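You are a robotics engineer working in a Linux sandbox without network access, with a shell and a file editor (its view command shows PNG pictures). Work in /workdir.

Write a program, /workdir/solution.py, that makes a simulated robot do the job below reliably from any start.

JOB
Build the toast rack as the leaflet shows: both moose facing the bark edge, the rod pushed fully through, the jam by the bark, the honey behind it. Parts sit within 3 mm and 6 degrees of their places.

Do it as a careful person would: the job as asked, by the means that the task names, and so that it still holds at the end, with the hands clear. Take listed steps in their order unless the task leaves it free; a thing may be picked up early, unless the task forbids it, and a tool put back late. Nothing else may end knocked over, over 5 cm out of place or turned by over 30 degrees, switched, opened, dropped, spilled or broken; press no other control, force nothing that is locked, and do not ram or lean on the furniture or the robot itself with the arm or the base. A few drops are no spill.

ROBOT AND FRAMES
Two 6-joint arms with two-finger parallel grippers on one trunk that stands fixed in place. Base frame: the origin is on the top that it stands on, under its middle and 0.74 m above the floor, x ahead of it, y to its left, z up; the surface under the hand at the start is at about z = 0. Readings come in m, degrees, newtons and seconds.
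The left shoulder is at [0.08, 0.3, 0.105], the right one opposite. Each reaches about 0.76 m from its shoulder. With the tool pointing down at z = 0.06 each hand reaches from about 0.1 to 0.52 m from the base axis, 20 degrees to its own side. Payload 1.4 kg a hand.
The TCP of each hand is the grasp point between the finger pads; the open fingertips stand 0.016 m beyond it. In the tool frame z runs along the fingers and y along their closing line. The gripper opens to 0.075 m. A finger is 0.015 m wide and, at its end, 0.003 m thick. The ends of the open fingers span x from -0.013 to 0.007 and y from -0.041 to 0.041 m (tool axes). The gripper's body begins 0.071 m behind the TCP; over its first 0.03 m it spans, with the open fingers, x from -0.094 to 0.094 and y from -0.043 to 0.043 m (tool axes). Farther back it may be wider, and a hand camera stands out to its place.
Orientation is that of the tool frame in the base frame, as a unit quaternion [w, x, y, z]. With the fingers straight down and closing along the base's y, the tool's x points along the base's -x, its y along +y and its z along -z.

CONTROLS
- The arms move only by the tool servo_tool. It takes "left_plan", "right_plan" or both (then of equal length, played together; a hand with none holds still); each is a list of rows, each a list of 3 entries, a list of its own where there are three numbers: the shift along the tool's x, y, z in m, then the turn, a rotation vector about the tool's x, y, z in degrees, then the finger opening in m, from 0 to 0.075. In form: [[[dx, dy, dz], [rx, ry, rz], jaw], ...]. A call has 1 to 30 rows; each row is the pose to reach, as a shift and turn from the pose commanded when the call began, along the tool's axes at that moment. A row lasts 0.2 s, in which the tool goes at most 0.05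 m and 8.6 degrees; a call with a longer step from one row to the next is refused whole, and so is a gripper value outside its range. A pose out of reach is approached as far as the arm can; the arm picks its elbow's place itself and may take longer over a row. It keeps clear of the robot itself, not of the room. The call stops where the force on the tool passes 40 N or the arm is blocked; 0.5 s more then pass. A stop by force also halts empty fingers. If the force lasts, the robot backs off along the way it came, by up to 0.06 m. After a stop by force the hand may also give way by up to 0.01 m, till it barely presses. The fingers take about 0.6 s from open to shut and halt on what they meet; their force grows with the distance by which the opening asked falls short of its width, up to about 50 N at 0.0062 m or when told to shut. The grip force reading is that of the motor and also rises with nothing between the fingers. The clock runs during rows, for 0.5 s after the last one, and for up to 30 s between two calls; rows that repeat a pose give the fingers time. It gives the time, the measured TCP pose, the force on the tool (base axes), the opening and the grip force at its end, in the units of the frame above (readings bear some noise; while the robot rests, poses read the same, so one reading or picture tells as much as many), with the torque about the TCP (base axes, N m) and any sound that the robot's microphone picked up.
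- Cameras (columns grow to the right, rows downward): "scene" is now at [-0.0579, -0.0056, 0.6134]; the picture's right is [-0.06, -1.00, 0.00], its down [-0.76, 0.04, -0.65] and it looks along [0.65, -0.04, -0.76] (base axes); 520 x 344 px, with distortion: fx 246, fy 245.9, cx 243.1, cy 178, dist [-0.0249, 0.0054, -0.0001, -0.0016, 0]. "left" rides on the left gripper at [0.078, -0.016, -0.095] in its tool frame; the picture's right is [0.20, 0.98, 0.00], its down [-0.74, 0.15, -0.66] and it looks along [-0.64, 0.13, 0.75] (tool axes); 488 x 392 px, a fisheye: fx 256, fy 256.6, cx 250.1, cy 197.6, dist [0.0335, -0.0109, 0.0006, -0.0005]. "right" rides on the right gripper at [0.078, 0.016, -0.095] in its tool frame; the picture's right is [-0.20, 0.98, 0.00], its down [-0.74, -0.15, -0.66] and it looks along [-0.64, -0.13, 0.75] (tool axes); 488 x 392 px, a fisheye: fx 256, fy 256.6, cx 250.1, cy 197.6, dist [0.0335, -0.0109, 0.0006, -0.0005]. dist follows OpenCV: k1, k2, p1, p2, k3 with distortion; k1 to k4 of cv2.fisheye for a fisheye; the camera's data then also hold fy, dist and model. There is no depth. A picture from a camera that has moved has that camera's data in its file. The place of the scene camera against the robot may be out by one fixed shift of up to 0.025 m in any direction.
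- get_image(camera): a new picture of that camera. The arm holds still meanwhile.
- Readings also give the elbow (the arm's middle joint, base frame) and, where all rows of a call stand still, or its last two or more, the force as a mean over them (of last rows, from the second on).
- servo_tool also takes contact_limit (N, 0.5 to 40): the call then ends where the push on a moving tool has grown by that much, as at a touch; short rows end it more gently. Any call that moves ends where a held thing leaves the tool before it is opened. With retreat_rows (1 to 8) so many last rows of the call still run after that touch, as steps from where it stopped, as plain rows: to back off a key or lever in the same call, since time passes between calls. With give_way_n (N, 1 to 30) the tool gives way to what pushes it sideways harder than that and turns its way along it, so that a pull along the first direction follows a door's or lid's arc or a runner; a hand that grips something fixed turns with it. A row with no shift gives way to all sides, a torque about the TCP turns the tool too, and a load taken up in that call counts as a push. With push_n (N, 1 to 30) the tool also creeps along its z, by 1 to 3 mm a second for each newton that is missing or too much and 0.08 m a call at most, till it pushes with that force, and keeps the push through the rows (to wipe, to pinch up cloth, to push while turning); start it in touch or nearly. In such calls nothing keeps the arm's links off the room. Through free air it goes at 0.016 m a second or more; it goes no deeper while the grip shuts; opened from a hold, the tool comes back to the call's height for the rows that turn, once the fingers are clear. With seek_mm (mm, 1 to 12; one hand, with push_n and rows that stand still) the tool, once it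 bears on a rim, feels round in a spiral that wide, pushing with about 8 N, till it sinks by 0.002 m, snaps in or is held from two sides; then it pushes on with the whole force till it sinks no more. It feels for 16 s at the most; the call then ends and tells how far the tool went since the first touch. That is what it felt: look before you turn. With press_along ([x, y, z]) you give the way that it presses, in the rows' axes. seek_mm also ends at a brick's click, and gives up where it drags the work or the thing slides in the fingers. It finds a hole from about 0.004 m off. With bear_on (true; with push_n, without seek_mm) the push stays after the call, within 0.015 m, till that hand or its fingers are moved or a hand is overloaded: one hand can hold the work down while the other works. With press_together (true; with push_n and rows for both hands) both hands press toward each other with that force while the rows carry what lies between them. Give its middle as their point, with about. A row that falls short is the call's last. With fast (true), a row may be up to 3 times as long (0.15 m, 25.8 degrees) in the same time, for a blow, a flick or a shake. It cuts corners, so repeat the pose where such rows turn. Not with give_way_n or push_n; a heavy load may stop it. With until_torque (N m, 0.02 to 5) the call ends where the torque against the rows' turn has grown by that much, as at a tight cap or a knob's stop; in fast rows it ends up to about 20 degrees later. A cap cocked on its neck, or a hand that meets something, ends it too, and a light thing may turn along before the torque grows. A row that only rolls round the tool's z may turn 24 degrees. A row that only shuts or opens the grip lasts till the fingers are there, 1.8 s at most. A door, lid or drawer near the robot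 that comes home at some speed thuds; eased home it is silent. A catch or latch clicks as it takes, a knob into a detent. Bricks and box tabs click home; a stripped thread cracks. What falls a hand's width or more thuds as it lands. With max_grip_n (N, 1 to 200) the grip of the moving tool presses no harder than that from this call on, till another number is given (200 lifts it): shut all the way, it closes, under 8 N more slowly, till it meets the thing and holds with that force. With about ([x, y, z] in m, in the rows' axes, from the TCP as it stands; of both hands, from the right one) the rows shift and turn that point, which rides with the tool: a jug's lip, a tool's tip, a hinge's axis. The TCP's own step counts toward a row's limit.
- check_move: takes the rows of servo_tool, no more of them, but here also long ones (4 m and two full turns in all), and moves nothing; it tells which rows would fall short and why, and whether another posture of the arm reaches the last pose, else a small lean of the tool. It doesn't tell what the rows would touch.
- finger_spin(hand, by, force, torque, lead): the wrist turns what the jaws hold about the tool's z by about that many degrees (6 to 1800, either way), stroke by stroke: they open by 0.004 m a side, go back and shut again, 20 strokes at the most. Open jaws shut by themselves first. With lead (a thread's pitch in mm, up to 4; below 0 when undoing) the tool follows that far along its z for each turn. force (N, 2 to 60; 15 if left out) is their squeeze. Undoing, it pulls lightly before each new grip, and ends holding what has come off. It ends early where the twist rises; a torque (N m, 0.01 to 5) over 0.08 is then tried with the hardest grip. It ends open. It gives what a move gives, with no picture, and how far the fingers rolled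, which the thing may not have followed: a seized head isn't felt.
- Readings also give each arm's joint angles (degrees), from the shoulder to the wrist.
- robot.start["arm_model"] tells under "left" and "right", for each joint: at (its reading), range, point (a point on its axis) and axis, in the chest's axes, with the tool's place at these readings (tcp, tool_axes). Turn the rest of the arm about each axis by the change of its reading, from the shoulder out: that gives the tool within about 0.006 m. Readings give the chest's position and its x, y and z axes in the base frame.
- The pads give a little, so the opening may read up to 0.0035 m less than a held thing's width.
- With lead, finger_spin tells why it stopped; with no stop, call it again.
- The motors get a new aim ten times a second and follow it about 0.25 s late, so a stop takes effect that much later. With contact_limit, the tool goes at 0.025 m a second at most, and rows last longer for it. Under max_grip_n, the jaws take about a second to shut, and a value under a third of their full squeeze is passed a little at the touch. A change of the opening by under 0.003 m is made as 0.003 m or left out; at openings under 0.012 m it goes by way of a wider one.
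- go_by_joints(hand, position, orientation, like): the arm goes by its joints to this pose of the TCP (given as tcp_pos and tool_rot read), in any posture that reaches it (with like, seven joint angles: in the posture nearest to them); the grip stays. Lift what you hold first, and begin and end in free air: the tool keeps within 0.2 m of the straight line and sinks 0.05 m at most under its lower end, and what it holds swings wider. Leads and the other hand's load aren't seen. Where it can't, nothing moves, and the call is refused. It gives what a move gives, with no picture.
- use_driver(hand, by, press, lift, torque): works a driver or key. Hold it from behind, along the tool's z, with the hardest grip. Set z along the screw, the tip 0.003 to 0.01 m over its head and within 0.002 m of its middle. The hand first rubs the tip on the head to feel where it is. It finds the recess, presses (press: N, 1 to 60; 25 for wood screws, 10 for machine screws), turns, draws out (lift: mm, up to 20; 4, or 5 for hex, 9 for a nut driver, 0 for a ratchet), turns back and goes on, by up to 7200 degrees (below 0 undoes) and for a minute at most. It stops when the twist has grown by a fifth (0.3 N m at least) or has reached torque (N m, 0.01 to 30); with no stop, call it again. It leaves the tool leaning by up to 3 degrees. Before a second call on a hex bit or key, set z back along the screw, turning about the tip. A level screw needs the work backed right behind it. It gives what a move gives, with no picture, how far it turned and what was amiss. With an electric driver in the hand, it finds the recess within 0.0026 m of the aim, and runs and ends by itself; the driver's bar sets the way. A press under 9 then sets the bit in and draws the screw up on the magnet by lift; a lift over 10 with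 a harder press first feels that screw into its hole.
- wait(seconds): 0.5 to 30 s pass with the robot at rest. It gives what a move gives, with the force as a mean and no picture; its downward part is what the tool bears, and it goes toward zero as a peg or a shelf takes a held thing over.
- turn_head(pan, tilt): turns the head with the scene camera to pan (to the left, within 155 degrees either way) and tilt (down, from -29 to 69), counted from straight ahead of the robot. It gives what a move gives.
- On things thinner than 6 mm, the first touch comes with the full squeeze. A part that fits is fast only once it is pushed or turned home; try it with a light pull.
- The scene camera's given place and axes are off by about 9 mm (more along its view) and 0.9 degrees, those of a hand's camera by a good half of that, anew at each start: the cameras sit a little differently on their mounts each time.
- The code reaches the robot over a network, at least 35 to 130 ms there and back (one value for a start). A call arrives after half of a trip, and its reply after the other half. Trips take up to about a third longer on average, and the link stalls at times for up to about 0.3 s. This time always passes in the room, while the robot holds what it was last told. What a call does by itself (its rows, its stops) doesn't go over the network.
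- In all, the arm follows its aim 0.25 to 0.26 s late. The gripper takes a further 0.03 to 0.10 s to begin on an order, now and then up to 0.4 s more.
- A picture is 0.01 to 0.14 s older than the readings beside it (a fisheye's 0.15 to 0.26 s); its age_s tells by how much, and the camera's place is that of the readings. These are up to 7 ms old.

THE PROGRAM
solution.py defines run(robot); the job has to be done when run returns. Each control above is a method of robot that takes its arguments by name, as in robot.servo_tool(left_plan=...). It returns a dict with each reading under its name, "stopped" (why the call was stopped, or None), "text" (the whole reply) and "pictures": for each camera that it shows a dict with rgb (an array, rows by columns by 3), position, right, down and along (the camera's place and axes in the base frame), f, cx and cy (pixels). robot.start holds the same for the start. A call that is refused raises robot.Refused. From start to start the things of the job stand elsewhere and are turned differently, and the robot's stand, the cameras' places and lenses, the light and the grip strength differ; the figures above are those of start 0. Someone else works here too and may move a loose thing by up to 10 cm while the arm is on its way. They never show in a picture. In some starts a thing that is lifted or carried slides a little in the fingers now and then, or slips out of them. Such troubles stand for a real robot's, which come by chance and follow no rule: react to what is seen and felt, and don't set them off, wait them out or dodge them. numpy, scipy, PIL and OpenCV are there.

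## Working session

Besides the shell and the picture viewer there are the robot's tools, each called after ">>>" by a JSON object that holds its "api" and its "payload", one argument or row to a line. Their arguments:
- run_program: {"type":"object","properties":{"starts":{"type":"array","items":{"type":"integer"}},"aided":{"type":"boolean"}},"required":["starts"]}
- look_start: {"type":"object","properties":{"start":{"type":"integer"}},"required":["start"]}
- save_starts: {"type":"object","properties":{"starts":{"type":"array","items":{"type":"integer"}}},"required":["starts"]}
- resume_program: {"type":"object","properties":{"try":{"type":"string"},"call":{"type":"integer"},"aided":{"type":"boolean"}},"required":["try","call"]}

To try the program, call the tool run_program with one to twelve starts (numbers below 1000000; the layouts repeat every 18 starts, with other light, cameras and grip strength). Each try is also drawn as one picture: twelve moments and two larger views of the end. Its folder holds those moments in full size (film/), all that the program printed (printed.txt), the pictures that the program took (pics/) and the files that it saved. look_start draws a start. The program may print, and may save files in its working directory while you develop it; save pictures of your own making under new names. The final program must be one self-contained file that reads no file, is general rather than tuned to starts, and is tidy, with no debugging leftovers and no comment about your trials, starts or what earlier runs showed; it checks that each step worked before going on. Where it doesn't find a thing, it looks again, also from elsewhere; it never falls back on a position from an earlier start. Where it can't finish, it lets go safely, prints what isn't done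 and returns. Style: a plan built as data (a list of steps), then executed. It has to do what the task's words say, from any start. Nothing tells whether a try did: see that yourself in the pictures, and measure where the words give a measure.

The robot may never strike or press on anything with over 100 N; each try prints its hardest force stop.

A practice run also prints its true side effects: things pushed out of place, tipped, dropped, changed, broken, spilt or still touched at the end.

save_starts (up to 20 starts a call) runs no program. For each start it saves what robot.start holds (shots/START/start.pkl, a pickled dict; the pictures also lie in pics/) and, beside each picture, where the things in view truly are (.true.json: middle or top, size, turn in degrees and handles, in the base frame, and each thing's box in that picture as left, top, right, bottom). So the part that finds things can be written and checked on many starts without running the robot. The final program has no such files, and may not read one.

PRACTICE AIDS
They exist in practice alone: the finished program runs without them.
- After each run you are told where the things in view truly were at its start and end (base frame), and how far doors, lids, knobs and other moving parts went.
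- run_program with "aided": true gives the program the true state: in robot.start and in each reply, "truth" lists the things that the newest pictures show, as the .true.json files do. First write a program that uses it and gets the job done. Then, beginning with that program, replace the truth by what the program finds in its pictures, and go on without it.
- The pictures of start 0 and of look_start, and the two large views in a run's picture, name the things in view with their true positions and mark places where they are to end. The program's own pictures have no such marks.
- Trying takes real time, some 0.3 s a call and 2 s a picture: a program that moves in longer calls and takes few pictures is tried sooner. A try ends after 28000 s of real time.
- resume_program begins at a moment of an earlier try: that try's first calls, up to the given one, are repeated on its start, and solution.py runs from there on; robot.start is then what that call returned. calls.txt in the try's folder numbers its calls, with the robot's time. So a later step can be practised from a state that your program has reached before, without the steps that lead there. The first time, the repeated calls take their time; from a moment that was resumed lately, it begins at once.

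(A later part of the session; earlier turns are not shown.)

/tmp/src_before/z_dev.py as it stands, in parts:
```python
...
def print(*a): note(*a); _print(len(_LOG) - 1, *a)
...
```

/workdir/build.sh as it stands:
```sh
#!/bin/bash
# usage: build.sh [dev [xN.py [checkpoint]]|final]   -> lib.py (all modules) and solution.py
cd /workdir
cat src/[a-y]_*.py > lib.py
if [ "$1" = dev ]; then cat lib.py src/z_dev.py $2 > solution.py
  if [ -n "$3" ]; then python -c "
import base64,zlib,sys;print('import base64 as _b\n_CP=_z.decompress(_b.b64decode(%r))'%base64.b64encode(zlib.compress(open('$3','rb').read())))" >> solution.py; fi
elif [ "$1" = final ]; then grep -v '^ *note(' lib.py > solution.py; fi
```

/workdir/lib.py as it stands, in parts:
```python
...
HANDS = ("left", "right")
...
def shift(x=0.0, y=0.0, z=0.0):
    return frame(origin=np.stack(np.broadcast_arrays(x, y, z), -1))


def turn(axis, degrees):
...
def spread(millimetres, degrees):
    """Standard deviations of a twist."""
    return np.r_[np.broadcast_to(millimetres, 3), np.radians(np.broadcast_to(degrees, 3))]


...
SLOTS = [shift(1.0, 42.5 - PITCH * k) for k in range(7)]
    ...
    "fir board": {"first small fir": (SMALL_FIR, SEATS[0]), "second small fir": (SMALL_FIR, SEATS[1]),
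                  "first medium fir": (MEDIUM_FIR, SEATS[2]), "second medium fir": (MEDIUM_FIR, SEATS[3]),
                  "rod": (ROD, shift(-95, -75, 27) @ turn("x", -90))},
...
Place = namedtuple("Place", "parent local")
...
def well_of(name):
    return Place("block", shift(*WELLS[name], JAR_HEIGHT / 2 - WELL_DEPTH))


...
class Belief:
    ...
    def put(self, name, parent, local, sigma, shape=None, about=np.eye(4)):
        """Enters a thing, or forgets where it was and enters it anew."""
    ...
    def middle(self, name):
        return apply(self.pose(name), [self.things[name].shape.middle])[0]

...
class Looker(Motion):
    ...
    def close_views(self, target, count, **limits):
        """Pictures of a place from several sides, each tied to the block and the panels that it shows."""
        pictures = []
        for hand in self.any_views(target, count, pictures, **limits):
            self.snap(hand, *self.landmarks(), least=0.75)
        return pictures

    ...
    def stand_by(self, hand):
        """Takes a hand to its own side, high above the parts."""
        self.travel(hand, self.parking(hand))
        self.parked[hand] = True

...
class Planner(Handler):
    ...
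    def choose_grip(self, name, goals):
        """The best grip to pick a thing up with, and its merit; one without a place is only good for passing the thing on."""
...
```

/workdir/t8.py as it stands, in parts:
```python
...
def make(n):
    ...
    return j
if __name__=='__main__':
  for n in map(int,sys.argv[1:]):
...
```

View /workdir/v/a.png

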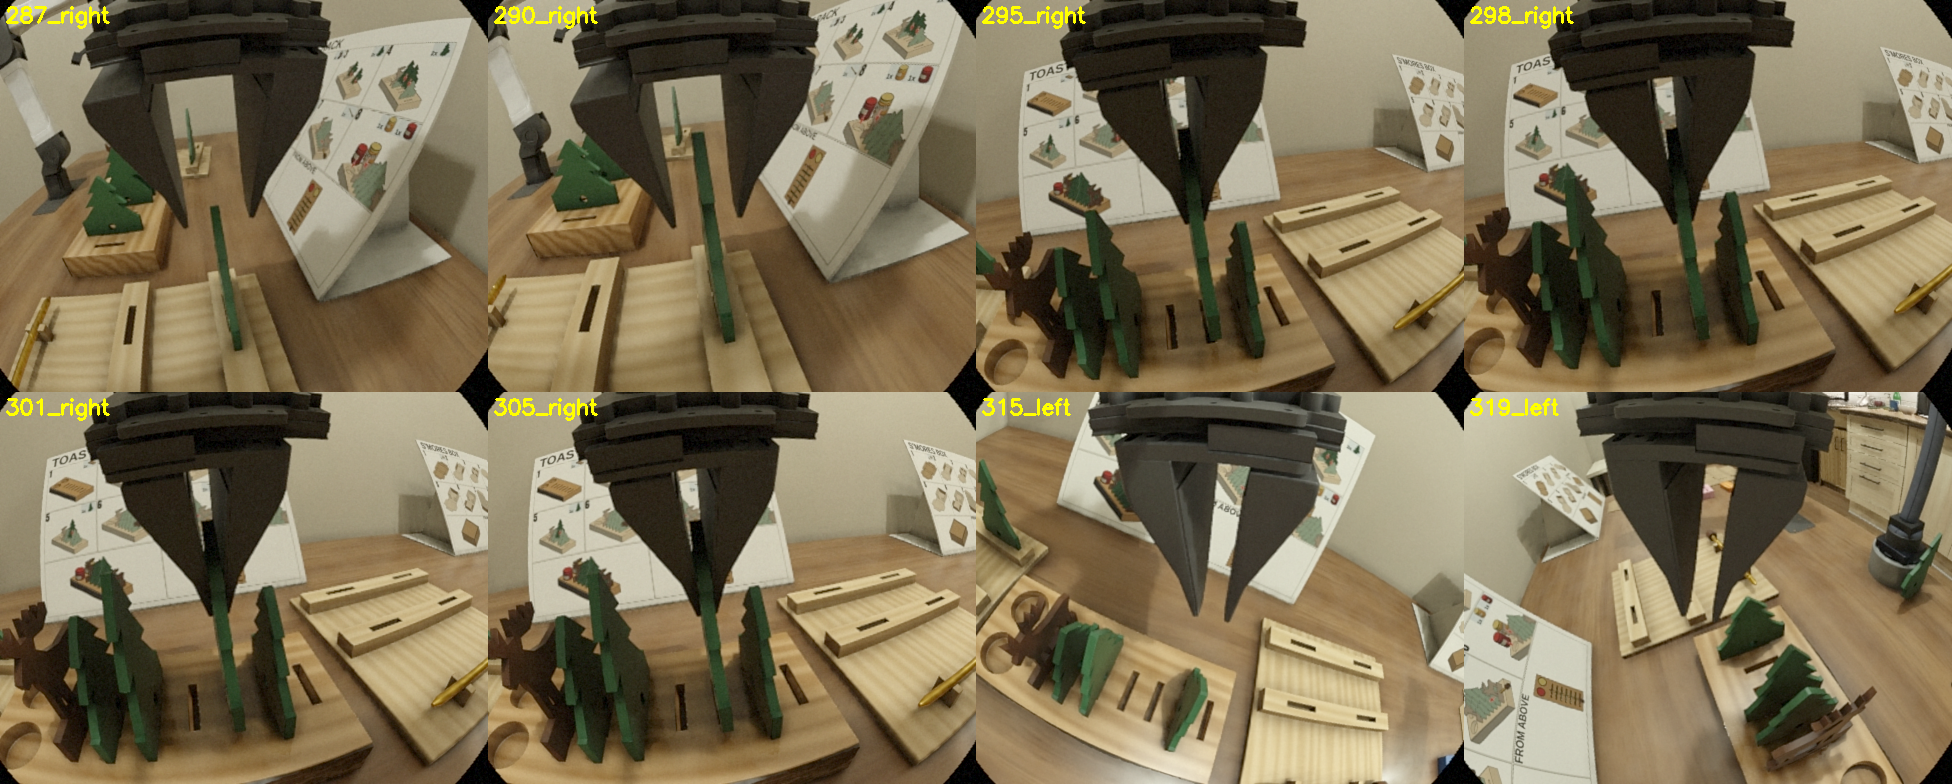

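```bash
cd /workdir && ./build.sh && cat > t47.py <<'E'
from t8 import *
from multiprocessing import Pool
def one(a):
    x,y,kind=a; j=make(7); b=j.belief
    for h in HANDS: j.stand_by(h)
    name='first medium fir' if kind!='jar' else 'jam'
    if kind=='post': P=shift(16,58,57)@turn('z',-177)@turn('x',-8)@shift(z=-42)
    elif kind=='jar': P=shift(x,y,21.5)@turn('z',30)@turn('x',90)
    else: P=shift(x,y,3)@turn('z',40)@turn('x',90)@shift(z=-42)
    b.put(name,None,P,spread(.1,.1))
    m,g=j.choose_grip(name,[Place('block',SLOTS[4])] if kind!='jar' else [well_of('jam')])
    j.missing={name}; pics=j.close_views(b.middle(name),3,distance=(200,380))
    return x,y,kind,round(m,4),g.hand,len(pics)
if __name__=='__main__':
    jobs=[(16,58,'post')]+[(x,y,k) for k in ('fir','jar') for x,y in ((-40,150),(10,150),(10,-150),(60,100),(60,180),(60,-120),(100,0),(100,80),(100,-100))]
    with Pool(2) as p:
        for r in p.imap(one,jobs): print(*r,flush=True)
    j=make(7); print(j.arms['left'].low,j.arms['left'].high)
E
python t47.py
```

```text
16 58 post 0.0055 left 3
-40 150 fir 0.0105 left 0
10 150 fir 0.0105 left 1
10 -150 fir 0.0045 right 2
60 100 fir 0.0048 left 3
60 180 fir 0.0068 left 2
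60 -120 fir 0.0059 right 3
100 0 fir 0.0052 left 3
100 80 fir 0.0068 left 3
100 -100 fir 0.0063 left 3
-40 150 jar 0.0102 left 3
10 150 jar 0.0069 left 3
10 -150 jar 0.0052 right 3
60 100 jar 0.0102 left 3
60 180 jar 0.3123 left 3
60 -120 jar 0.0052 right 3
100 0 jar 0.0009 left 3
100 80 jar 0.2045 right 3
100 -100 jar 0.3523 right 3
[-148.   -88.     2.   -85.5    3.  -118. ] [173.  118.  175.   85.5 177.  118. ]
```

View /workdir/runs/042_start207/film.png

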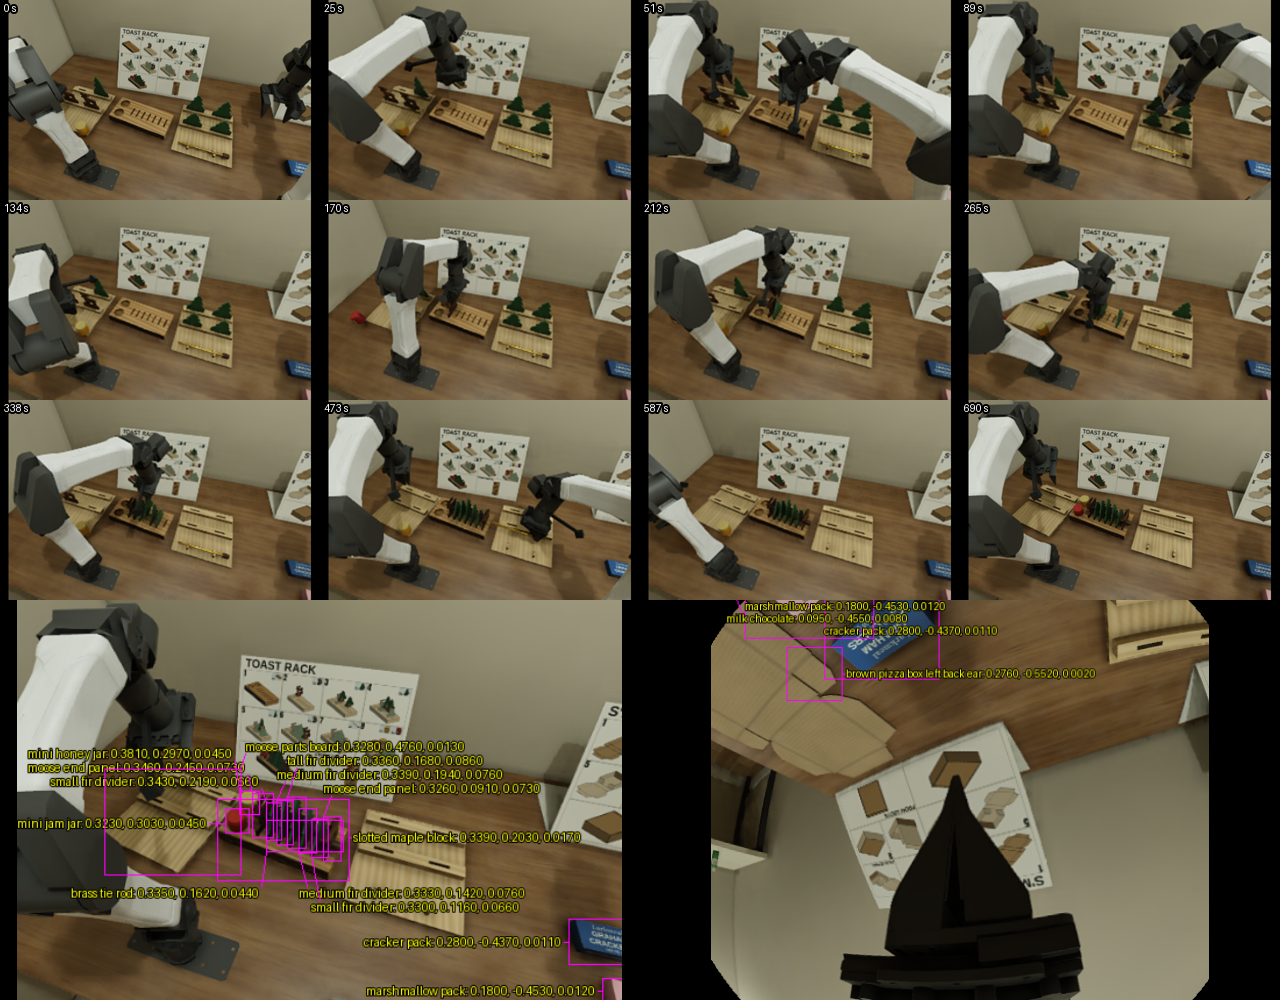

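View /workdir/runs/042_start206/film.png

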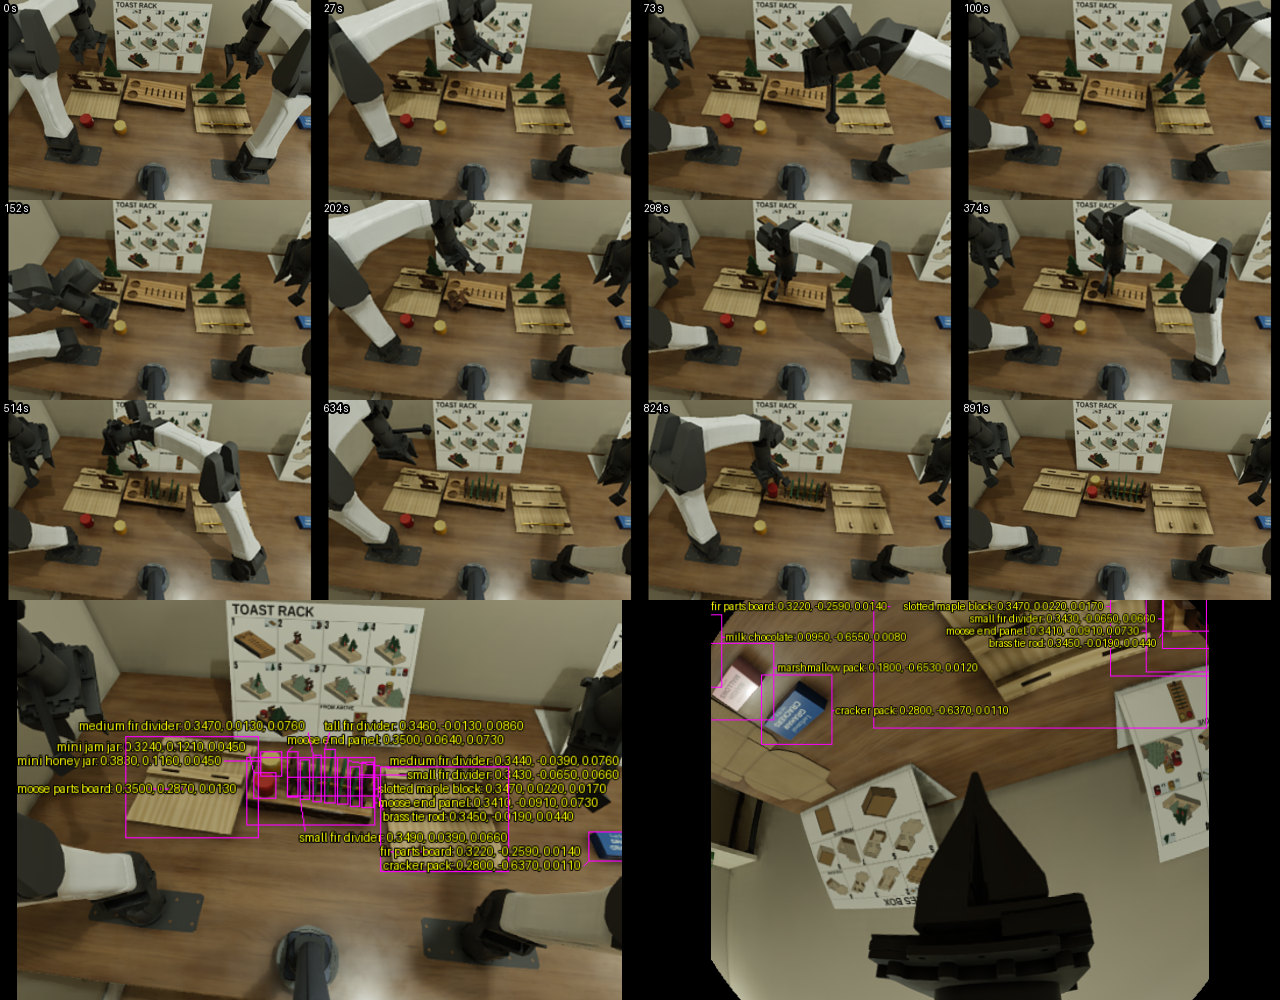

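```bash
cd /workdir; cmp solution.py final_v3.py && echo same; wc -l solution.py src/*; ls; cat judge.py | head -80
```

```text
same
  2261 solution.py
   318 src/a_kit.py
   110 src/b_arm.py
   159 src/c_see.py
   170 src/d_belief.py
   207 src/e_find.py
   253 src/f_move.py
   324 src/g_look.py
   303 src/h_hold.py
   211 src/i_grips.py
   180 src/j_build.py
    46 src/k_run.py
    97 src/z_dev.py
  4639 total
blk0.pkl
blockfit.py
build.sh
cal0.py
calfit0.py
calfit1.py
calfit2.py
calg.py
calls.py
cols.py
cpl.py
e0.py
e1.py
e2.py
e3.py
e4.py
e40.py
e41.py
e42.py
e43.py
e44.py
e45.py
e46.py
e47.py
e48.py
e5.py
explib.py
fake.py
falls0.pkl
falls1.pkl
feas.py
final_v1.py
final_v2.py
final_v3.py
fing.pkl
fing.py
flats.pkl
gam.py
hard.pkl
held.pkl
held.py
heldjars.pkl
jars.pkl
jartest.py
judge.py
kin.py
lag.py
lag2.py
lib.py
lo.py
looses.pkl
moved.py
pics
r10.pkl
r10b.pkl
ra.pkl
rb.pkl
rect.py
rect2.py
refit.py
replay.py
replay2.py
rest.pkl
rods.pkl
runs
settle.out
settle.py
shapefit.py
sheet.py
shots
show.py
solution.py
src
src_old
start0
t1.py
t10.out
t10.py
t10a.txt
t10b.out
t10b.txt
t10c.out
t10d.out
t10e.out
t10f.out
t11.py
t12.py
t13.py
t14.py
t15.py
t16.py
t17.py
t18.py
t19.py
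t2.py
t20.py
t21.py
t22.py
t23.py
t24.py
t25.py
t26.py
t27.py
t28.py
t29.py
t3.py
t30.py
t31.py
t32.py
t33.py
t34.py
t35.py
t35a.txt
t35b.txt
t36.py
t37.py
t38.py
t39.py
t4.py
t40.py
t41.py
t42.py
t43.py
t44.py
t45.py
t46.py
t47.py
t5.py
t6.py
t7.py
t8.py
t8a.base
t8a.new
t8a.out
t8a.txt
t8b.base
t8b.new
t8b.out
t8b.txt
t9.py
tones.py
unused.py
up.py
v
vis.py
x0.py
x1.py
x2.py
x3.py
x4.py
x5.py
x6.py
import numpy as np,sys
# start: block(x,y,yaw); panels (x,y,z,yaw)*7; rod; jam; honey  (mm, from the reported end truth)
D={
116:"347 22 -93|351 64 73 -4,343 -65 66 177,345 -39 76 177,346 -13 86 177,347 13 76 -3,349 39 66 -4,341 -91 73 -3|346 -19 44|324 120 45|384 117 45",
117:"339 203 -97|326 91 73 -7,342 219 66 -7,339 194 76 -7,336 168 86 173,333 142 76 -7,329 117 66 -7,346 245 73 -7|335 162 44|324 304 45|381 295 45",
118:"343 8 -72|331 48 73 18,371 -75 66 -162,363 -50 76 -162,355 -26 86 -162,347 0 76 18,339 24 66 17,378 -100 73 18|356 -31 44|287 92 45|342 110 45",
119:"315 115 -90|315 2 73 0,317 131 66 -1,316 106 76 0,316 80 86 180,315 54 76 0,315 28 66 180,316 157 73 0|316 74 44|288 212 45|346 213 45",
120:"336 46 -94|340 88 73 -4,331 -41 66 176,333 -15 76 176,335 11 86 -4,336 37 76 176,338 62 66 175,329 -67 73 -4|335 5 44|315 145 45|372 142 45",
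121:"331 14 -64|313 53 73 26,370 -63 66 -154,359 -40 76 -154,348 -17 86 -154,336 7 76 26,325 29 66 26,381 -87 73 26|350 -22 44|263 91 45|315 115 45",
122:"338 9 -88|338 51 73 2,343 -78 66 -178,342 -52 76 -178,341 -26 86 -178,340 0 76 2,339 26 66 2,344 -104 73 2|341 -32 44|306 105 45|365 107 45",
123:"306 121 -87|312 8 73 3,306 137 66 3,310 59 76 -177,309 85 86 -177,308 111 76 -177,311 33 66 -177,305 163 73 3|309 79 44|274 216 45|332 220 45",
124:"338 9 -84|335 51 73 6,348 -78 66 -174,346 -52 76 -174,343 -26 86 6,340 0 76 6,338 25 66 5,351 -104 73 6|343 -32 44|302 104 45|359 109 45",
125:"303 13 -92|306 56 73 -2,302 -74 66 178,303 -48 76 178,304 -22 86 178,304 4 76 -2,305 30 66 178,301 -100 73 -2|304 -28 44|279 112 45|336 110 45",
126:"340 -2 -85|337 40 73 5,349 -89 66 -175,347 -64 76 -175,344 -37 86 5,342 -12 76 5,340 14 66 5,351 -115 73 5|344 -43 44|304 92 45|362 98 45",
127:"275 168 -97|263 56 73 -7,278 184 66 -7,269 107 76 -7,272 133 86 173,276 159 76 173,266 82 66 173,282 211 73 -7|272 127 44|259 268 45|317 262 45",
}
for s,t in D.items():
    b,p,r,j,h=t.split('|'); f=lambda x:np.array(x.split(),float); b=f(b); a=np.radians(b[2]+90); R=np.array([[np.cos(a),np.sin(a)],[-np.sin(a),np.cos(a)]])
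    loc=lambda v:np.r_[R@(v[:2]-b[:2]),v[2]]
    P=sorted((f(x) for x in p.split(',')),key=lambda v:-loc(v)[1])
    want=np.array([(1,42.5-26*k,z) for k,z in enumerate((73,66,76,86,76,66,73))])
    e=np.linalg.norm(np.array([loc(v) for v in P])-want,axis=1).max()
    print(s,'panel err %.1f'%e,'moose yaw',[P[k][3]-b[2]-90 for k in (0,6)],'rod',loc(f(r)).round(1),'jam',loc(f(j)).round(1),'honey',loc(f(h)).round(1))
```

```bash
cd /workdir; cat src/e_find.py
```

```text
# ---------------------------------------------------------------- searching

GRID = 3.0

# Where a part may be, the doubt about that in the axes of a pose in its frame, and a bonus for a likely place.
Guess = namedtuple("Guess", "place sigma bonus about", defaults=(0.0, np.eye(4)))


def sweep(belief, pictures, parts, attitudes, centre, extent):
    """Tries a group of shapes in each attitude all over a patch of the table; gives the best pose of each, best first."""
    margin = max(norm(apply(local, shape.corners), axis=1).max() for shape, local in parts) + 2 * GRID
    rim, half = int(margin / GRID), (np.broadcast_to(extent, 2) / GRID).astype(int)
    xs, ys = (centre[k] + GRID * np.arange(-half[k] - rim, half[k] + rim + 1) for k in (0, 1))
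    floor = np.stack(np.meshgrid(xs, ys, [0.0], indexing="ij"), -1)[:, :, 0]
    scores = np.zeros((len(attitudes), *(2 * half + 1)), np.float32)
    rng = np.random.default_rng(0)
    for picture in pictures:
        camera = belief.camera(picture)
        back, eye = inv(camera), camera[:3, 3] - (*centre[:2], 0)
        ground, layers = apply(back, floor).astype(np.float32), {}
        logs = np.where(picture.clear[..., None], cv2.GaussianBlur(picture.logs, (0, 0), 0.8), np.nan)
        maps = [logs @ mix for mix in TONES]

        def window(tone, cell):
            if (tone, cell[2]) not in layers:
                layers[tone, cell[2]] = sample(maps[tone], picture.project(ground + np.float32(back[:3, 2] * cell[2] * GRID)))
            return layers[tone, cell[2]][rim + cell[0]:, rim + cell[1]:][:scores.shape[1], :scores.shape[2]]

        for score, attitude in zip(scores, attitudes):
            for shape, local in parts:
                pose = attitude @ local
                outline = shape.outline(apply(inv(pose), [eye])[0])
                outline = subset(outline, rng.permutation(len(outline.points))[:max(35, 120 // len(parts))])
                inner, outer = (np.round(apply(pose, outline.points + outline.outward * depth) / GRID).astype(int)
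                                for depth in (-GRID, GRID))
                for tone, a, b in zip(outline.tones, inner, outer):
                    score += np.fmin(np.fmax(window(tone, a) - window(tone, b), 0), 1) / len(inner) / len(parts)
    found = []
    for score, attitude in zip(scores, attitudes):
        i, j = np.unravel_index(score.argmax(), score.shape)
        found.append((score[i, j], shift(xs[rim + i], ys[rim + j]) @ attitude))
    return sorted(found, key=lambda entry: -entry[0])


def likeness(belief, picture, shape, but=()):
    """At half size: how like a shape's colour the picture is where no known thing explains that, and how far known things are."""
    camera = belief.camera(picture)
    logs, clear = picture.logs[::2, ::2], picture.clear[::2, ::2] > 0
    rays = picture.rays(np.stack(np.indices(clear.shape)[::-1], -1) * 2.0) @ camera[:3, :3].T
    depths, alike = (column.reshape(clear.shape) for column in belief.sight(camera[:3, 3], rays.reshape(-1, 3), {shape.colour}, but))
    ground = camera[:3, 3] - rays * camera[2, 3] / np.minimum(rays[..., 2:], -1e-3)
    table = clear & (depths > 1000) & (np.abs(ground[..., 0] - 310) < 220) & (np.abs(ground[..., 1] - camera[1, 3]) < 450)
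    tones = (logs - np.median(logs[table if table.sum() > 300 else clear], 0)) @ TONES.T
    like = tones[..., shape.colour] - (1.2 if isinstance(shape, Jar) else 0.75)
    if shape.colour != GREEN:
        like = np.minimum(like, 0.6 - tones[..., GREEN])
    return np.clip(like / 0.4, -1, 1).astype(np.float32) * (clear & ~alike), depths.astype(np.float32)


def coloured_spots(belief, pictures, shape):
    """Places on the table where a shape's colour shows, the largest first."""
    spots = []
    for picture in pictures:
        like, camera = likeness(belief, picture, shape)[0], belief.camera(picture)
        _, _, stats, middles = cv2.connectedComponentsWithStats((cv2.blur(like, (2, 2)) > 0.2).astype(np.uint8))
        for area, middle in zip(stats[1:, cv2.CC_STAT_AREA] * 4, middles[1:] * 2):
            ray = camera[:3, :3] @ picture.rays(middle)
            length = (25 - camera[2, 3]) / min(ray[2], -0.01)
            if 0 < length < 650:
                spots.append((area * (length / picture.focal[0]) ** 2, camera[:3, 3] + ray * length))
    places = []
    for area, place in sorted(spots, key=lambda spot: -spot[0]):
        if area > 40 and 80 < place[0] < 560 and all(norm(place - other) > 35 for other in places):
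            places.append(place)
    return places


def jar_guesses(belief, pictures, name, near):
    """Likely places of a jar that stands, leans or lies near a point."""
    standing = [shift(z=24.5 + z) for z in (0, 10, BLOCK_HEIGHT - WELL_DEPTH, BLOCK_HEIGHT)]
    leaning = [shift(z=z) @ turn("z", yaw) @ turn("x", 18) for yaw in range(0, 360, 30) for z in (30, 50)]
    tipped = [shift(z=z) @ turn("z", yaw) @ turn("x", tilt) for yaw in range(0, 360, 20) for tilt in (42, 66) for z in (32, 52)]
    lying = [shift(z=21.5 + z) @ turn("z", yaw) @ turn("x", 90) for yaw in range(0, 360, 15) for z in (0, 10, 30)]
    for attitudes, degrees, bonus in ((standing, (1, 1), 0.04), (leaning, (5, 5), 0), (tipped, (7, 7), -0.02), (lying, (1.5, 6), 0)):
        for _, guess in sweep(belief, pictures, [(JARS[name], np.eye(4))], attitudes, near, 45)[:2]:
            yield Guess(Place(None, guess), spread(2.5, (*degrees, 0.1)), bonus)


def lid_contrast(belief, pictures, name):
    """How much more like a lid the believed top of a jar looks than its foot."""
    seam, pose, contrasts = JARS[name].seam, belief.pose(name), []
    bands = np.array([np.insert(RING * 21, 2, z, 1) for z in (20.5, -20.5)])
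    for picture in pictures:
        camera = belief.camera(picture)
        ways, pixels = apply(pose, bands) - camera[:3, 3], picture.project(apply(inv(camera) @ pose, bands))
        depths = belief.sight(camera[:3, 3], unit(ways).reshape(-1, 3), set(), but=[name])[0].reshape(2, -1)
        facing = ((unit(ways) @ pose[:3, :2]) * RING).sum(-1) < -0.3
        shown = (facing & (depths > norm(ways, axis=-1)) & picture.within(picture.clear, pixels)).all(0)
        lid, foot = picture.tone(seam.tones[:len(RING)], pixels)
        contrasts += list((foot - lid)[shown] * seam.outward[0, 2])
    return np.median(contrasts or [0])


def pose_score(belief, pictures, name):
    """A function that tells how well poses of a part cover its colour and follow its edges in the pictures."""
    shape, flat = PARTS[name], isinstance(PARTS[name], Prism)
    core = core_of(shape)
    rim, ways = (np.insert(column, 1, 0, 1) for column in along(shape.polygon, 9.0)) if flat else (core, core * 0 + (0, 0, 1))
    scenes = [(picture, belief.camera(picture), *likeness(belief, picture, shape, but=[name])) for picture in pictures]

    def score(poses, blur):
        total, weights = np.zeros((2, len(poses)))
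        for picture, camera, like, depths in scenes:
            seen = (inv(camera) @ poses).astype(np.float32)
            across = seen[:, None, :3, 1] if flat else unit(seen[:, None, :3, 3])
            outward = np.cross(across, np.float32(ways) @ seen[:, :3, :3].swapaxes(1, 2)) * (3.5 if flat else 8)
            edge, middle = (apply(seen, points).astype(np.float32) for points in (rim, core))
            tone = np.where(picture.clear, cv2.GaussianBlur(picture.logs @ TONES[shape.colour], (0, 0), blur * 1.5), np.nan)
            inner, *outer = (sample(tone, picture.project(edge + outward * side)) for side in ((-1, 1) if flat else (0, -1, 1)))
            contrast = np.nan_to_num(np.clip(inner - np.max(outer, 0), -0.3, 0.8))
            cover = sample(cv2.GaussianBlur(np.maximum(like, 0.4 * like), (0, 0), blur), picture.project(middle) / 2)
            shown = lambda points: sample(depths, picture.project(points) / 2) > norm(points, axis=-1) - 4
            facing = np.abs((unit(seen[:, :3, 3]) * seen[:, :3, 1 if flat else 2]).sum(1))
            weight = 0.85 * facing + 0.15 if flat else np.sqrt(np.maximum(1 - facing ** 2, 0))
            total += ((cover * shown(middle)).mean(1) / 4 + (contrast * shown(edge)).mean(1)) * weight / len(scenes)
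            weights += weight / len(scenes)
        return total / (weights + 0.05) ** 0.6
    return score


def core_of(shape):
    """Points that fill the middle plane of a panel, or lie along the axis of a round part."""
    core = np.mgrid[-39:40:7, :1, -11:120:7].reshape(3, -1).T if isinstance(shape, Prism) else np.outer(np.arange(-21, 170, 5), (0, 0, 1))
    return core[shape.distance(core) < -1]


def climb(score, poses, shape, sigma, about):
    """Improves the best of many poses by ever smaller random steps about a point; gives the best that differ, with their scores."""
    rng, core = np.random.default_rng(0), core_of(shape)
    scores = np.concatenate([score(some, 2.5) for some in np.array_split(poses, len(poses) // 2000 + 1)])
    for step, count in zip(np.geomspace(1, 0.08, 18), np.linspace(60, 12, 18).astype(int)):
        twists = rng.normal(size=(count, 24, 6)) * sigma * step * (np.arange(24) > 0)[:, None]
        trials = poses[np.argsort(-scores)[:count], None] @ about @ from_twist(twists.reshape(-1, 6)).reshape(count, 24, 4, 4) @ inv(about)
        scores = score(trials.reshape(-1, 4, 4), max(2.5 * step, 0.6)).reshape(count, -1)
        poses, scores = trials[np.arange(count), scores.argmax(1)], scores.max(1)
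    found = []
    for k in np.argsort(-scores):
        if all(norm(apply(poses[k], core)[:, None] - apply(other, core), axis=-1).min(1).max() > 8 for _, other in found):
            found.append((scores[k], poses[k]))
    return found[:2]


def free_search(belief, suits, shape, near):
    """Poses of a panel or the rod near a point that score well and cut through nothing: lying, upright or any way."""
    rng, count = np.random.default_rng(0), 16000
    cells = np.moveaxis(np.mgrid[-200:200:4, -200:200:4, -20:160:4], 0, -1) + near * (1, 1, 0)
    room, core = belief.distance(cells), core_of(shape)
    centre, found = shift(*core.mean(0)), []

    def score(poses, blur):
        index = np.clip(np.round((apply(poses, core) - cells[0, 0, 0]) / 4).astype(int), 0, np.subtract(room.shape, 1))
        return suits(poses, blur) + np.clip((room[tuple(np.moveaxis(index, -1, 0))] + 1) / 6, -1, 0).mean(1)

    families = [(turn("x", 90), 4, (3, 40)), (frame(belief.pose("block")[:3, :3]), 10, (30, 90)),
                (turn("z", rng.uniform(0, 180, count)), 10, (20, 55)), (np.eye(4), 90, (10, 80))]
    for attitude, degrees, heights in families:
        places = near * (1, 1, 0) + rng.uniform((-45, -45, heights[0]), (45, 45, heights[1]), (count, 3))
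        spins = turn("y", rng.uniform(0, 360, count)) @ turn("z", rng.choice((0, 180), count))
        poses = frame(origin=places) @ attitude @ from_twist(rng.normal(size=(count, 6)) * spread(0, degrees)) @ spins @ inv(centre)
        found += climb(score, poses, shape, spread(7, 12), centre)
    return sorted(found, key=lambda entry: -entry[0])


def flat_guesses(belief, pictures, name, near):
    """Likely places of a panel or the rod near a point: loose, or in a hole, where a panel may lean."""
    shape, suits = PARTS[name], pose_score(belief, pictures, name)
    found = free_search(belief, suits, shape, near)
    if shape is ROD:
        found += [(score, pose @ shift(z=ROD_LENGTH) @ turn("x", 180)) for score, pose in found]
        holes = [rod_at(depth) for depth in range(20, 175, 8)]
    else:
        holes = [Place(parent, hole @ turn("z", flip) @ turn("x", lean)) for flip in (0, 180) for lean in (0, -4, 4, -8, 8)
                 for parent, row in (("block", SLOTS), *((board, SEATS) for board in PACKING)) for hole in row]
    for score, pose in found:
        yield Guess(Place(None, pose), spread(2.5, (3, 3, 0.1 if shape is ROD else 3)), (score - found[0][0]) / 2)
    poses = np.array([belief.pose(hole.parent) @ hole.local for hole in holes])
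    scores = suits(poses, 1.0) * (norm((apply(poses, [shape.middle])[:, 0] - near)[:, :2], axis=1) < 90)
    for k in np.argsort(-scores)[:4]:
        if scores[k] > max(0.7 * found[0][0], 0):
            yield Guess(holes[k], spread((0.7, 0.7, 4), (1, 1, 0.5)) if shape is ROD else spread((0.7, 0.7, 1), (2, 1, 0.5)), 0.04)


def held_guesses(belief, pictures, name):
    """Likely places of a part in a hand: as it was, or slid and swung between the fingers."""
    shape, hand, local = PARTS[name], belief.things[name].parent, belief.things[name].local
    yield Guess(Place(hand, local), spread((4, 0.4, 4), (0.4, 6, 0.4)), 0.05, inv(local))
    others = turn("y", np.arange(-90, 91, 20)) @ local
    if name not in JARS:
        x, z, angle = np.random.default_rng(0).uniform((-90, -90, -150), (90, 90, 150), (40000, 3)).T
        others = shift(z=8) @ turn("y", angle) @ shift(x, 0, z - 8) @ local
        others = belief.pose(hand) @ others[shape.distance(apply(inv(others), [(0, 0, 8)])[:, 0]) < 6]
        found = climb(pose_score(belief, pictures, name), others, shape, spread((4, 0, 4), (0, 7, 0)), frame(local[:3, :3].T, shape.middle))
        others = [inv(belief.pose(hand)) @ pose for _, pose in found]
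    for other in others:
        yield Guess(Place(hand, other), spread((4, 0.4, 4), (0.4, 6, 0.4)), 0.0, inv(other))
```

```bash
cd /workdir; cat src/g_look.py
```

```text
# ---------------------------------------------------------------- looking

def yaw_of(pose):
    return np.degrees(np.arctan2(pose[1, 0], pose[0, 0]))


class Looker(Motion):
    """Chooses viewpoints and takes pictures."""

    def __init__(self, robot):
        super().__init__(robot)
        self.album = deque(maxlen=20)

    def rest(self):
        """Lets the arms settle after a move."""
        if self.moved:
            self.read(self.robot.wait(seconds=0.5))
            self.moved = False

    def snap(self, hand, *names, least=0.5):
        """Takes a picture from where the hand is; gives those of the named things that fit in it."""
        self.rest()
        if not self.missing:
            self.album.clear()
        self.album.append(self.picture(hand))
        return [name for name in names if self.belief.observe(self.album[-1], name, least)]

    def landmarks(self):
        """The block and what stands in its holes or in those of a board."""
        return [name for name, thing in self.belief.things.items() if name not in self.missing
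                and (name == "block" or thing.parent in ("block", *PACKING) and thing.shape is not ROD)]

    def look(self, hand, *names):
        """Refreshes the places of the named things and of all that stands near; gives those of the named that were seen."""
        eye = self.belief.pose(hand + " camera")[:3, 3]
        near = [name for name in self.landmarks() if name not in names and norm(self.belief.pose(name)[:3, 3] - eye) < 300]
        seen = self.snap(hand, *names)
        for name in near:
            self.belief.observe(self.album[-1], name, 0.75)
        return seen

    def view(self, hand, target, distance=(170, 380), slant=(10, 55), heading=(-180, 180), unlike=()):
        """Takes the camera to where it sees a point in the free part of its picture, unlike the given pictures."""
        arm, count = self.arms[hand], 5000
        self.make_way(hand)
        mount = self.belief.things[hand + " camera"].local
        draw = lambda limits: self.rng.uniform(*limits, count)
        headings, lengths = draw(heading), draw(distance)
        sights = shift(*target) @ turn("z", headings) @ turn("y", -draw(slant)) @ turn("z", draw((-40, 40))) @ DOWN
        cameras = sights @ shift(z=-lengths) @ turn("z", 90) @ turn("x", -draw((12, 28))) @ turn("y", draw((-15, 15)))
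        tools = cameras @ inv(mount)
        joints = arm.joints(tools)
        usable = (arm.leeway(joints) > 7) & (np.minimum(tools[:, 2, 3], cameras[:, 2, 3] - 20) > self.floor + 37)
        cameras, joints, lengths = cameras[usable], joints[usable], lengths[usable]
        sight_lines = target + unit(cameras[:, None, :3, 3] - target) * np.arange(45, 160, 5)[:, None]
        costs = lengths / 100 + norm(joints - self.belief.true_joints(hand), axis=1) / 150
        costs += 2 * np.clip(1 - self.belief.distance(sight_lines).min(1) / 15, 0, 1)
        for picture in unlike:
            if picture.hand == hand:
                apart = norm(cameras[:, :3, 3] - (arm.pose(picture.joints[hand]) @ mount)[:3, 3], axis=1)
                costs += 3 * np.exp(-apart / 70) + 3 * np.exp(-norm(joints - picture.joints[hand], axis=1) / 35)
        order = np.argsort(costs)
        groups = (order[k:k + 40] for k in range(0, len(order), 40))
        roomy = (k for group in groups for k in group[self.clearance(hand, joints[group], floor=self.floor, berth=55) > 20][:2])
        for k in islice(roomy, 4):
            with suppress(NoWay):
                self.travel(hand, arm.pose(joints[k]))
                return True
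        return False

    def views(self, hand, target, count, pictures=None, **limits):
        """Goes to one new view of a place after another; what is taken at each is added to the pictures."""
        pictures = [] if pictures is None else pictures
        for _ in range(count):
            if self.view(hand, target, unlike=pictures, **limits):
                yield
                pictures.append(self.album[-1])

    def hands_for(self, point):
        """The hands in the order in which they suit a look at a point: a free one first, then the nearer one."""
        return sorted(HANDS, key=lambda hand: (bool(self.held[hand]), norm(self.arms[hand].base - point)))

    def any_views(self, target, count, pictures, **limits):
        """Views of a place by one hand, and by the other if that one finds too few; gives the hand at each."""
        for hand in self.hands_for(target):
            for _ in self.views(hand, target, count - len(pictures), pictures, **limits):
                yield hand

    def close_views(self, target, count, **limits):
        """Pictures of a place from several sides, each tied to the block and the panels that it shows."""
        pictures = []
        for hand in self.any_views(target, count, pictures, **limits):
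            self.snap(hand, *self.landmarks(), least=0.75)
        return pictures

    def rise(self, hand):
        """Lifts a hand straight up above all that may stand on the table."""
        pose = self.belief.pose(hand)
        swing = turn("z", -self.joints[hand][0])
        for lean in (20, 25, 30, 35, 40):
            goal = frame((swing @ turn("y", -lean) @ inv(swing) @ pose)[:3, :3], (*pose[:2, 3], 215))
            if self.leeway(hand, self.arms[hand].joints(goal)) > 6:
                break
        self.slide(hand, goal, speed=150)

    def from_base(self, hand, swing, out, up, lean):
        """A tool pose in the plane of an arm that is swung toward its own side."""
        return shift(*self.arms[hand].base) @ turn("z", swing if hand == "left" else -swing) @ shift(out, 0, up) @ turn("y", -lean) @ DOWN

    def parking(self, hand):
        return self.from_base(hand, 18, 230, 235, 25)

    def stand_by(self, hand):
        """Takes a hand to its own side, high above the parts."""
        self.travel(hand, self.parking(hand))
        self.parked[hand] = True

    def make_way(self, hand):
        """Takes the other hand out of the way unless it holds something."""
        other = other_hand(hand)
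        if not self.parked[other] and not self.held[other]:
            self.stand_by(other)


# ---------------------------------------------------------------- finding

class Finder(Looker):
    """Finds the things of the job, at first and again whenever one is not where it was."""

    def __init__(self, robot):
        super().__init__(robot)
        self.calibrated, self.surveyed = set(), set()

    def pose_at(self, place):
        return self.belief.pose(place.parent) @ place.local

    def offset(self, name, place):
        """The twist from a place to a thing."""
        return to_twist(inv(self.pose_at(place)) @ self.belief.pose(name))

    def prepare(self):
        """Learns how the cameras sit, and the errors of each arm from its views of the block."""
        for hand in HANDS:
            if hand not in self.calibrated:
                self.rise(hand)
        for hand in HANDS:
            if hand not in self.calibrated:
                self.calibrate_camera(hand)
                self.calibrated.add(hand)
        for hand in HANDS:
            if hand not in self.surveyed:
                self.find_block(hand, moved=False)
                self.surveyed.add(hand)
                self.missing.discard("block")

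    def find_parts(self):
        for name in ("block", *PACKING, *PARTS):
            if name in PARTS and self.fence is None:
                self.find_leaflet()
            if name in self.missing:
                self.locate(name)

    def locate(self, name):
        """Makes sure of a thing and tells whether it was where believed; if not, finds it and what it stood on anew."""
        self.missing.add(name)
        for hand in HANDS:
            if self.held[hand] and not self.parked[hand]:
                self.stand_by(hand)
        there = name in self.belief.things and self.confirm(name)
        if not there:
            parent = name in self.belief.things and self.belief.things[name].parent
            if not parent or self.locate(parent) or not self.confirm(name):
                if name == "block":
                    self.find_block(self.hands_for(self.belief.middle(name))[0], moved=True)
                elif name in PACKING:
                    self.find_board(name)
                else:
                    self.find_loose(name)
        self.missing.discard(name)
        return there

    def confirm(self, name):
        """Tells whether a thing shows where it is believed to be: for a board anything on it will do, but the block needs a panel too."""
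        target, children = self.belief.middle(name), self.belief.children(name)
        witnesses = [child for child in children if name == "block" and child not in self.missing]
        for hand in self.any_views(target, 3, []):
            if self.snap(hand, name, *children * (name in PACKING), least=0.65):
                if not witnesses or any(self.belief.observe(self.album[-1], child, 0.65) for child in witnesses):
                    return True
        return False

    def calibrate_camera(self, hand):
        """Learns how the camera sits on the hand from the fingers, seen against the wall."""
        fits = 0
        for lean, gap in ((70, OPEN), (70, 30), (55, OPEN), (80, 50), (40, OPEN)):
            self.asked[hand] = gap
            self.travel(hand, self.from_base(hand, 0, 300, 290, lean))
            fits += len(self.snap(hand, hand, least=0.7))
            if fits == 2:
                return
        raise Trouble(f"the {hand} camera does not see its fingers")

    def find_block(self, hand, moved):
        """Finds the block with one hand and fits it in several views; unless it has moved, any shift is the arm's error."""
        belief, side, pictures = self.belief, 1 if hand == "left" else -1, []
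        for attempt, y in enumerate((100, 0, 200, -120, 50, 150)):
            known = "block" in belief.things
            centre = belief.pose("block")[:3, 3] if known else np.array([310, y * side, BLOCK_HEIGHT])
            if not self.view(hand, centre, distance=(260, 400), unlike=pictures):
                continue
            self.snap(hand)
            pictures.append(self.album[-1])
            anew = moved or not known or attempt > 1
            yaws = np.arange(-45, 46, 3) if attempt < 4 else np.arange(-180, 180, 3)
            if known and not anew:
                yaws = yaw_of(belief.pose("block")) + np.arange(-12, 13, 3)
            attitudes = [shift(z=BLOCK_HEIGHT + rise) @ turn("z", yaw) for yaw in yaws for rise in (-18, -9, 0, 9, 18)]
            for _, guess in sweep(belief, pictures[-1:], [(BLOCK, np.eye(4))], attitudes, centre, (130, 210) if anew else 75)[:5]:
                trial = belief.copy()
                if anew:
                    trial.put("block", None, shift(z=BLOCK_HEIGHT - guess[2, 3]) @ guess, spread((60, 60, 0.3), (0.1, 0.1, 20)), BLOCK)
                if trial.observe(pictures[-1], "block", 0.7, guess):
                    belief.adopt(trial)
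                    for _ in self.views(hand, belief.pose("block")[:3, 3], 4, pictures, distance=(200, 400), slant=(5, 55)):
                        self.snap(hand)
                    self.settle_block(pictures[-4:], (0, PITCH, -PITCH) if anew else (0,))
                    return
        raise Trouble(f"the {hand} camera did not find the block")

    def settle_block(self, pictures, steps):
        """Fits the block and what stands in it at several steps along its row of slots, which look alike, and keeps the best."""
        trials = []
        for step in steps:
            trial = self.belief.copy()
            trial.things["block"].local = trial.things["block"].local @ shift(y=step)
            trial.loosen("block", spread((0.5, 1, 0), (0, 0, 0.3)))
            names = ["block", *trial.children("block")]
            trials.append((sum(trial.observe(picture, name, 0.65) for picture in pictures for name in names), trial))
        self.belief.adopt(max(trials, key=lambda entry: entry[0])[1])
        self.present()

    def find_board(self, name):
        """Finds a parts board by what stands on it; the moose board usually lies to the left of the block."""
        belief, side, packing = self.belief, 1 if name == "moose board" else -1, PACKING[name]
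        if name in belief.things:
            packing = {part: (PARTS[part], belief.things[part].local) for part in belief.children(name)}
        parts = list(packing.values()) or [(BOARD, np.eye(4))]
        for offset in (280, 330, 220, -280):
            centre = belief.pose("block")[:3, 3] + (30, offset * side, 10)
            pictures = []
            for hand in self.any_views(centre, 3, pictures, distance=(250, 360), slant=(35, 62), heading=(-45, 45)):
                self.snap(hand, "block", least=0.65)
            attitudes = [turn("z", yaw) for yaw in np.arange(-30, 31, 2.5)]
            for _, guess in sweep(belief, pictures, parts, attitudes, centre - (40, 0, 0), (110, 120))[:2]:
                trial = belief.copy()
                trial.put(name, None, guess, spread((5, 5, 0.3), (0.1, 0.1, 2.5)), BOARD)
                for part, (shape, local) in packing.items():
                    trial.put(part, name, local, spread(2, 1) if shape is ROD else spread((0.4, 0.4, 0.3), (0.7, 0.2, 0.6)), shape)
                seen = {part for picture in pictures for part in packing or [name] if trial.observe(picture, part)}
                if len(seen) >= max(len(packing) - 1, 1):
                    belief.adopt(trial)
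                    self.present()
                    self.missing |= packing.keys() - seen
                    return
        raise Trouble(f"the {name} was not found")

    def find_leaflet(self):
        """Finds the leaflet in the pictures at hand; if it is not in them, the hands stay short of the boards' far edge."""
        belief, pictures = self.belief, list(self.album)[-12::2]
        self.fence = belief.pose("moose board")[0, 3] + 150, belief.pose("block")[1, 3]
        attitudes = [turn("z", yaw) for yaw in np.arange(-10, 11, 2.5)]
        for _, guess in sweep(belief, pictures, [(LEAFLET, np.eye(4))], attitudes, belief.pose("block")[:3, 3] + (190, -25, 0), 90)[:2]:
            trial = belief.copy()
            trial.put("leaflet", None, guess, spread((6, 6, 0.5), (0.1, 0.3, 2.5)), LEAFLET)
            if sum(trial.observe(picture, "leaflet", 0.4) > 0 for picture in pictures) > 1:
                belief.put("leaflet", None, trial.pose("leaflet"), spread(2, 0.5), LEAFLET)
                self.fence = belief.pose("leaflet")[:2, 3] + (60, 0)
                break
        self.present()

    def find_loose(self, name):
        """Looks for a part by its shape where it was, then by its colour: in the pictures at hand, there, and all around the block."""
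        if name in self.belief.things:
            self.lose(name)
            if self.fit_loose(name, self.last_seen[name]):
                return
        middle, tried = self.belief.pose("block")[1, 3], []
        near = [self.last_seen[name] * (1, 1, 0)] * 3 if name in self.last_seen else [None]
        for place in near + [(x, middle + y, 0) for y in (280, 100, 420, -100, -280) for x in (230, 430)]:
            pictures = self.album if place is None else self.close_views(place, 2, distance=(250, 420))
            spots = [spot for spot in coloured_spots(self.belief, pictures, PARTS[name]) if -430 < spot[1] - middle < 560]
            spots.sort(key=lambda spot: (sum(norm(spot - other) < 30 for other in tried), place is not None and norm(spot - place) > 150))
            for spot in spots[:3]:
                tried.append(spot)
                if self.fit_loose(name, spot):
                    return
        self.missing.add("block")
        raise Trouble(f"the {name} was not found")

    def fit_loose(self, name, near):
        """Looks closely at a place and fits a part near it, whichever way it lies."""
        pictures = self.close_views(near, 3, distance=(200, 380))
        found = self.fit_best(name, pictures, (jar_guesses if name in JARS else flat_guesses)(self.belief, pictures, name, near))
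        if found and name in JARS and lid_contrast(self.belief, pictures, name) < -0.1:
            self.belief.things[name].local = self.belief.things[name].local @ turn("x", 180)
        self.present()
        return found

    def fit_best(self, name, pictures, guesses):
        """Takes the guess that fits the pictures best, if one fits two of them well."""
        best = 0, None
        for place, sigma, bonus, about in guesses:
            trial = self.belief.copy()
            trial.put(name, *place, sigma, PARTS[name], about)
            shares = sorted(trial.observe(picture, name, 0.4) for picture in pictures)
            sunk = apply(trial.pose(name), PARTS[name].cloud)[:, 2].min() < -9
            if len(shares) > 1 and shares[-2] > 0.52 and shares[-1] > 0.6 and not sunk:
                best = max(best, (np.mean(shares[-3:]) + bonus, trial), key=lambda entry: entry[0])
        if best[1]:
            self.belief.adopt(best[1])
        self.present()
        return bool(best[1])
```

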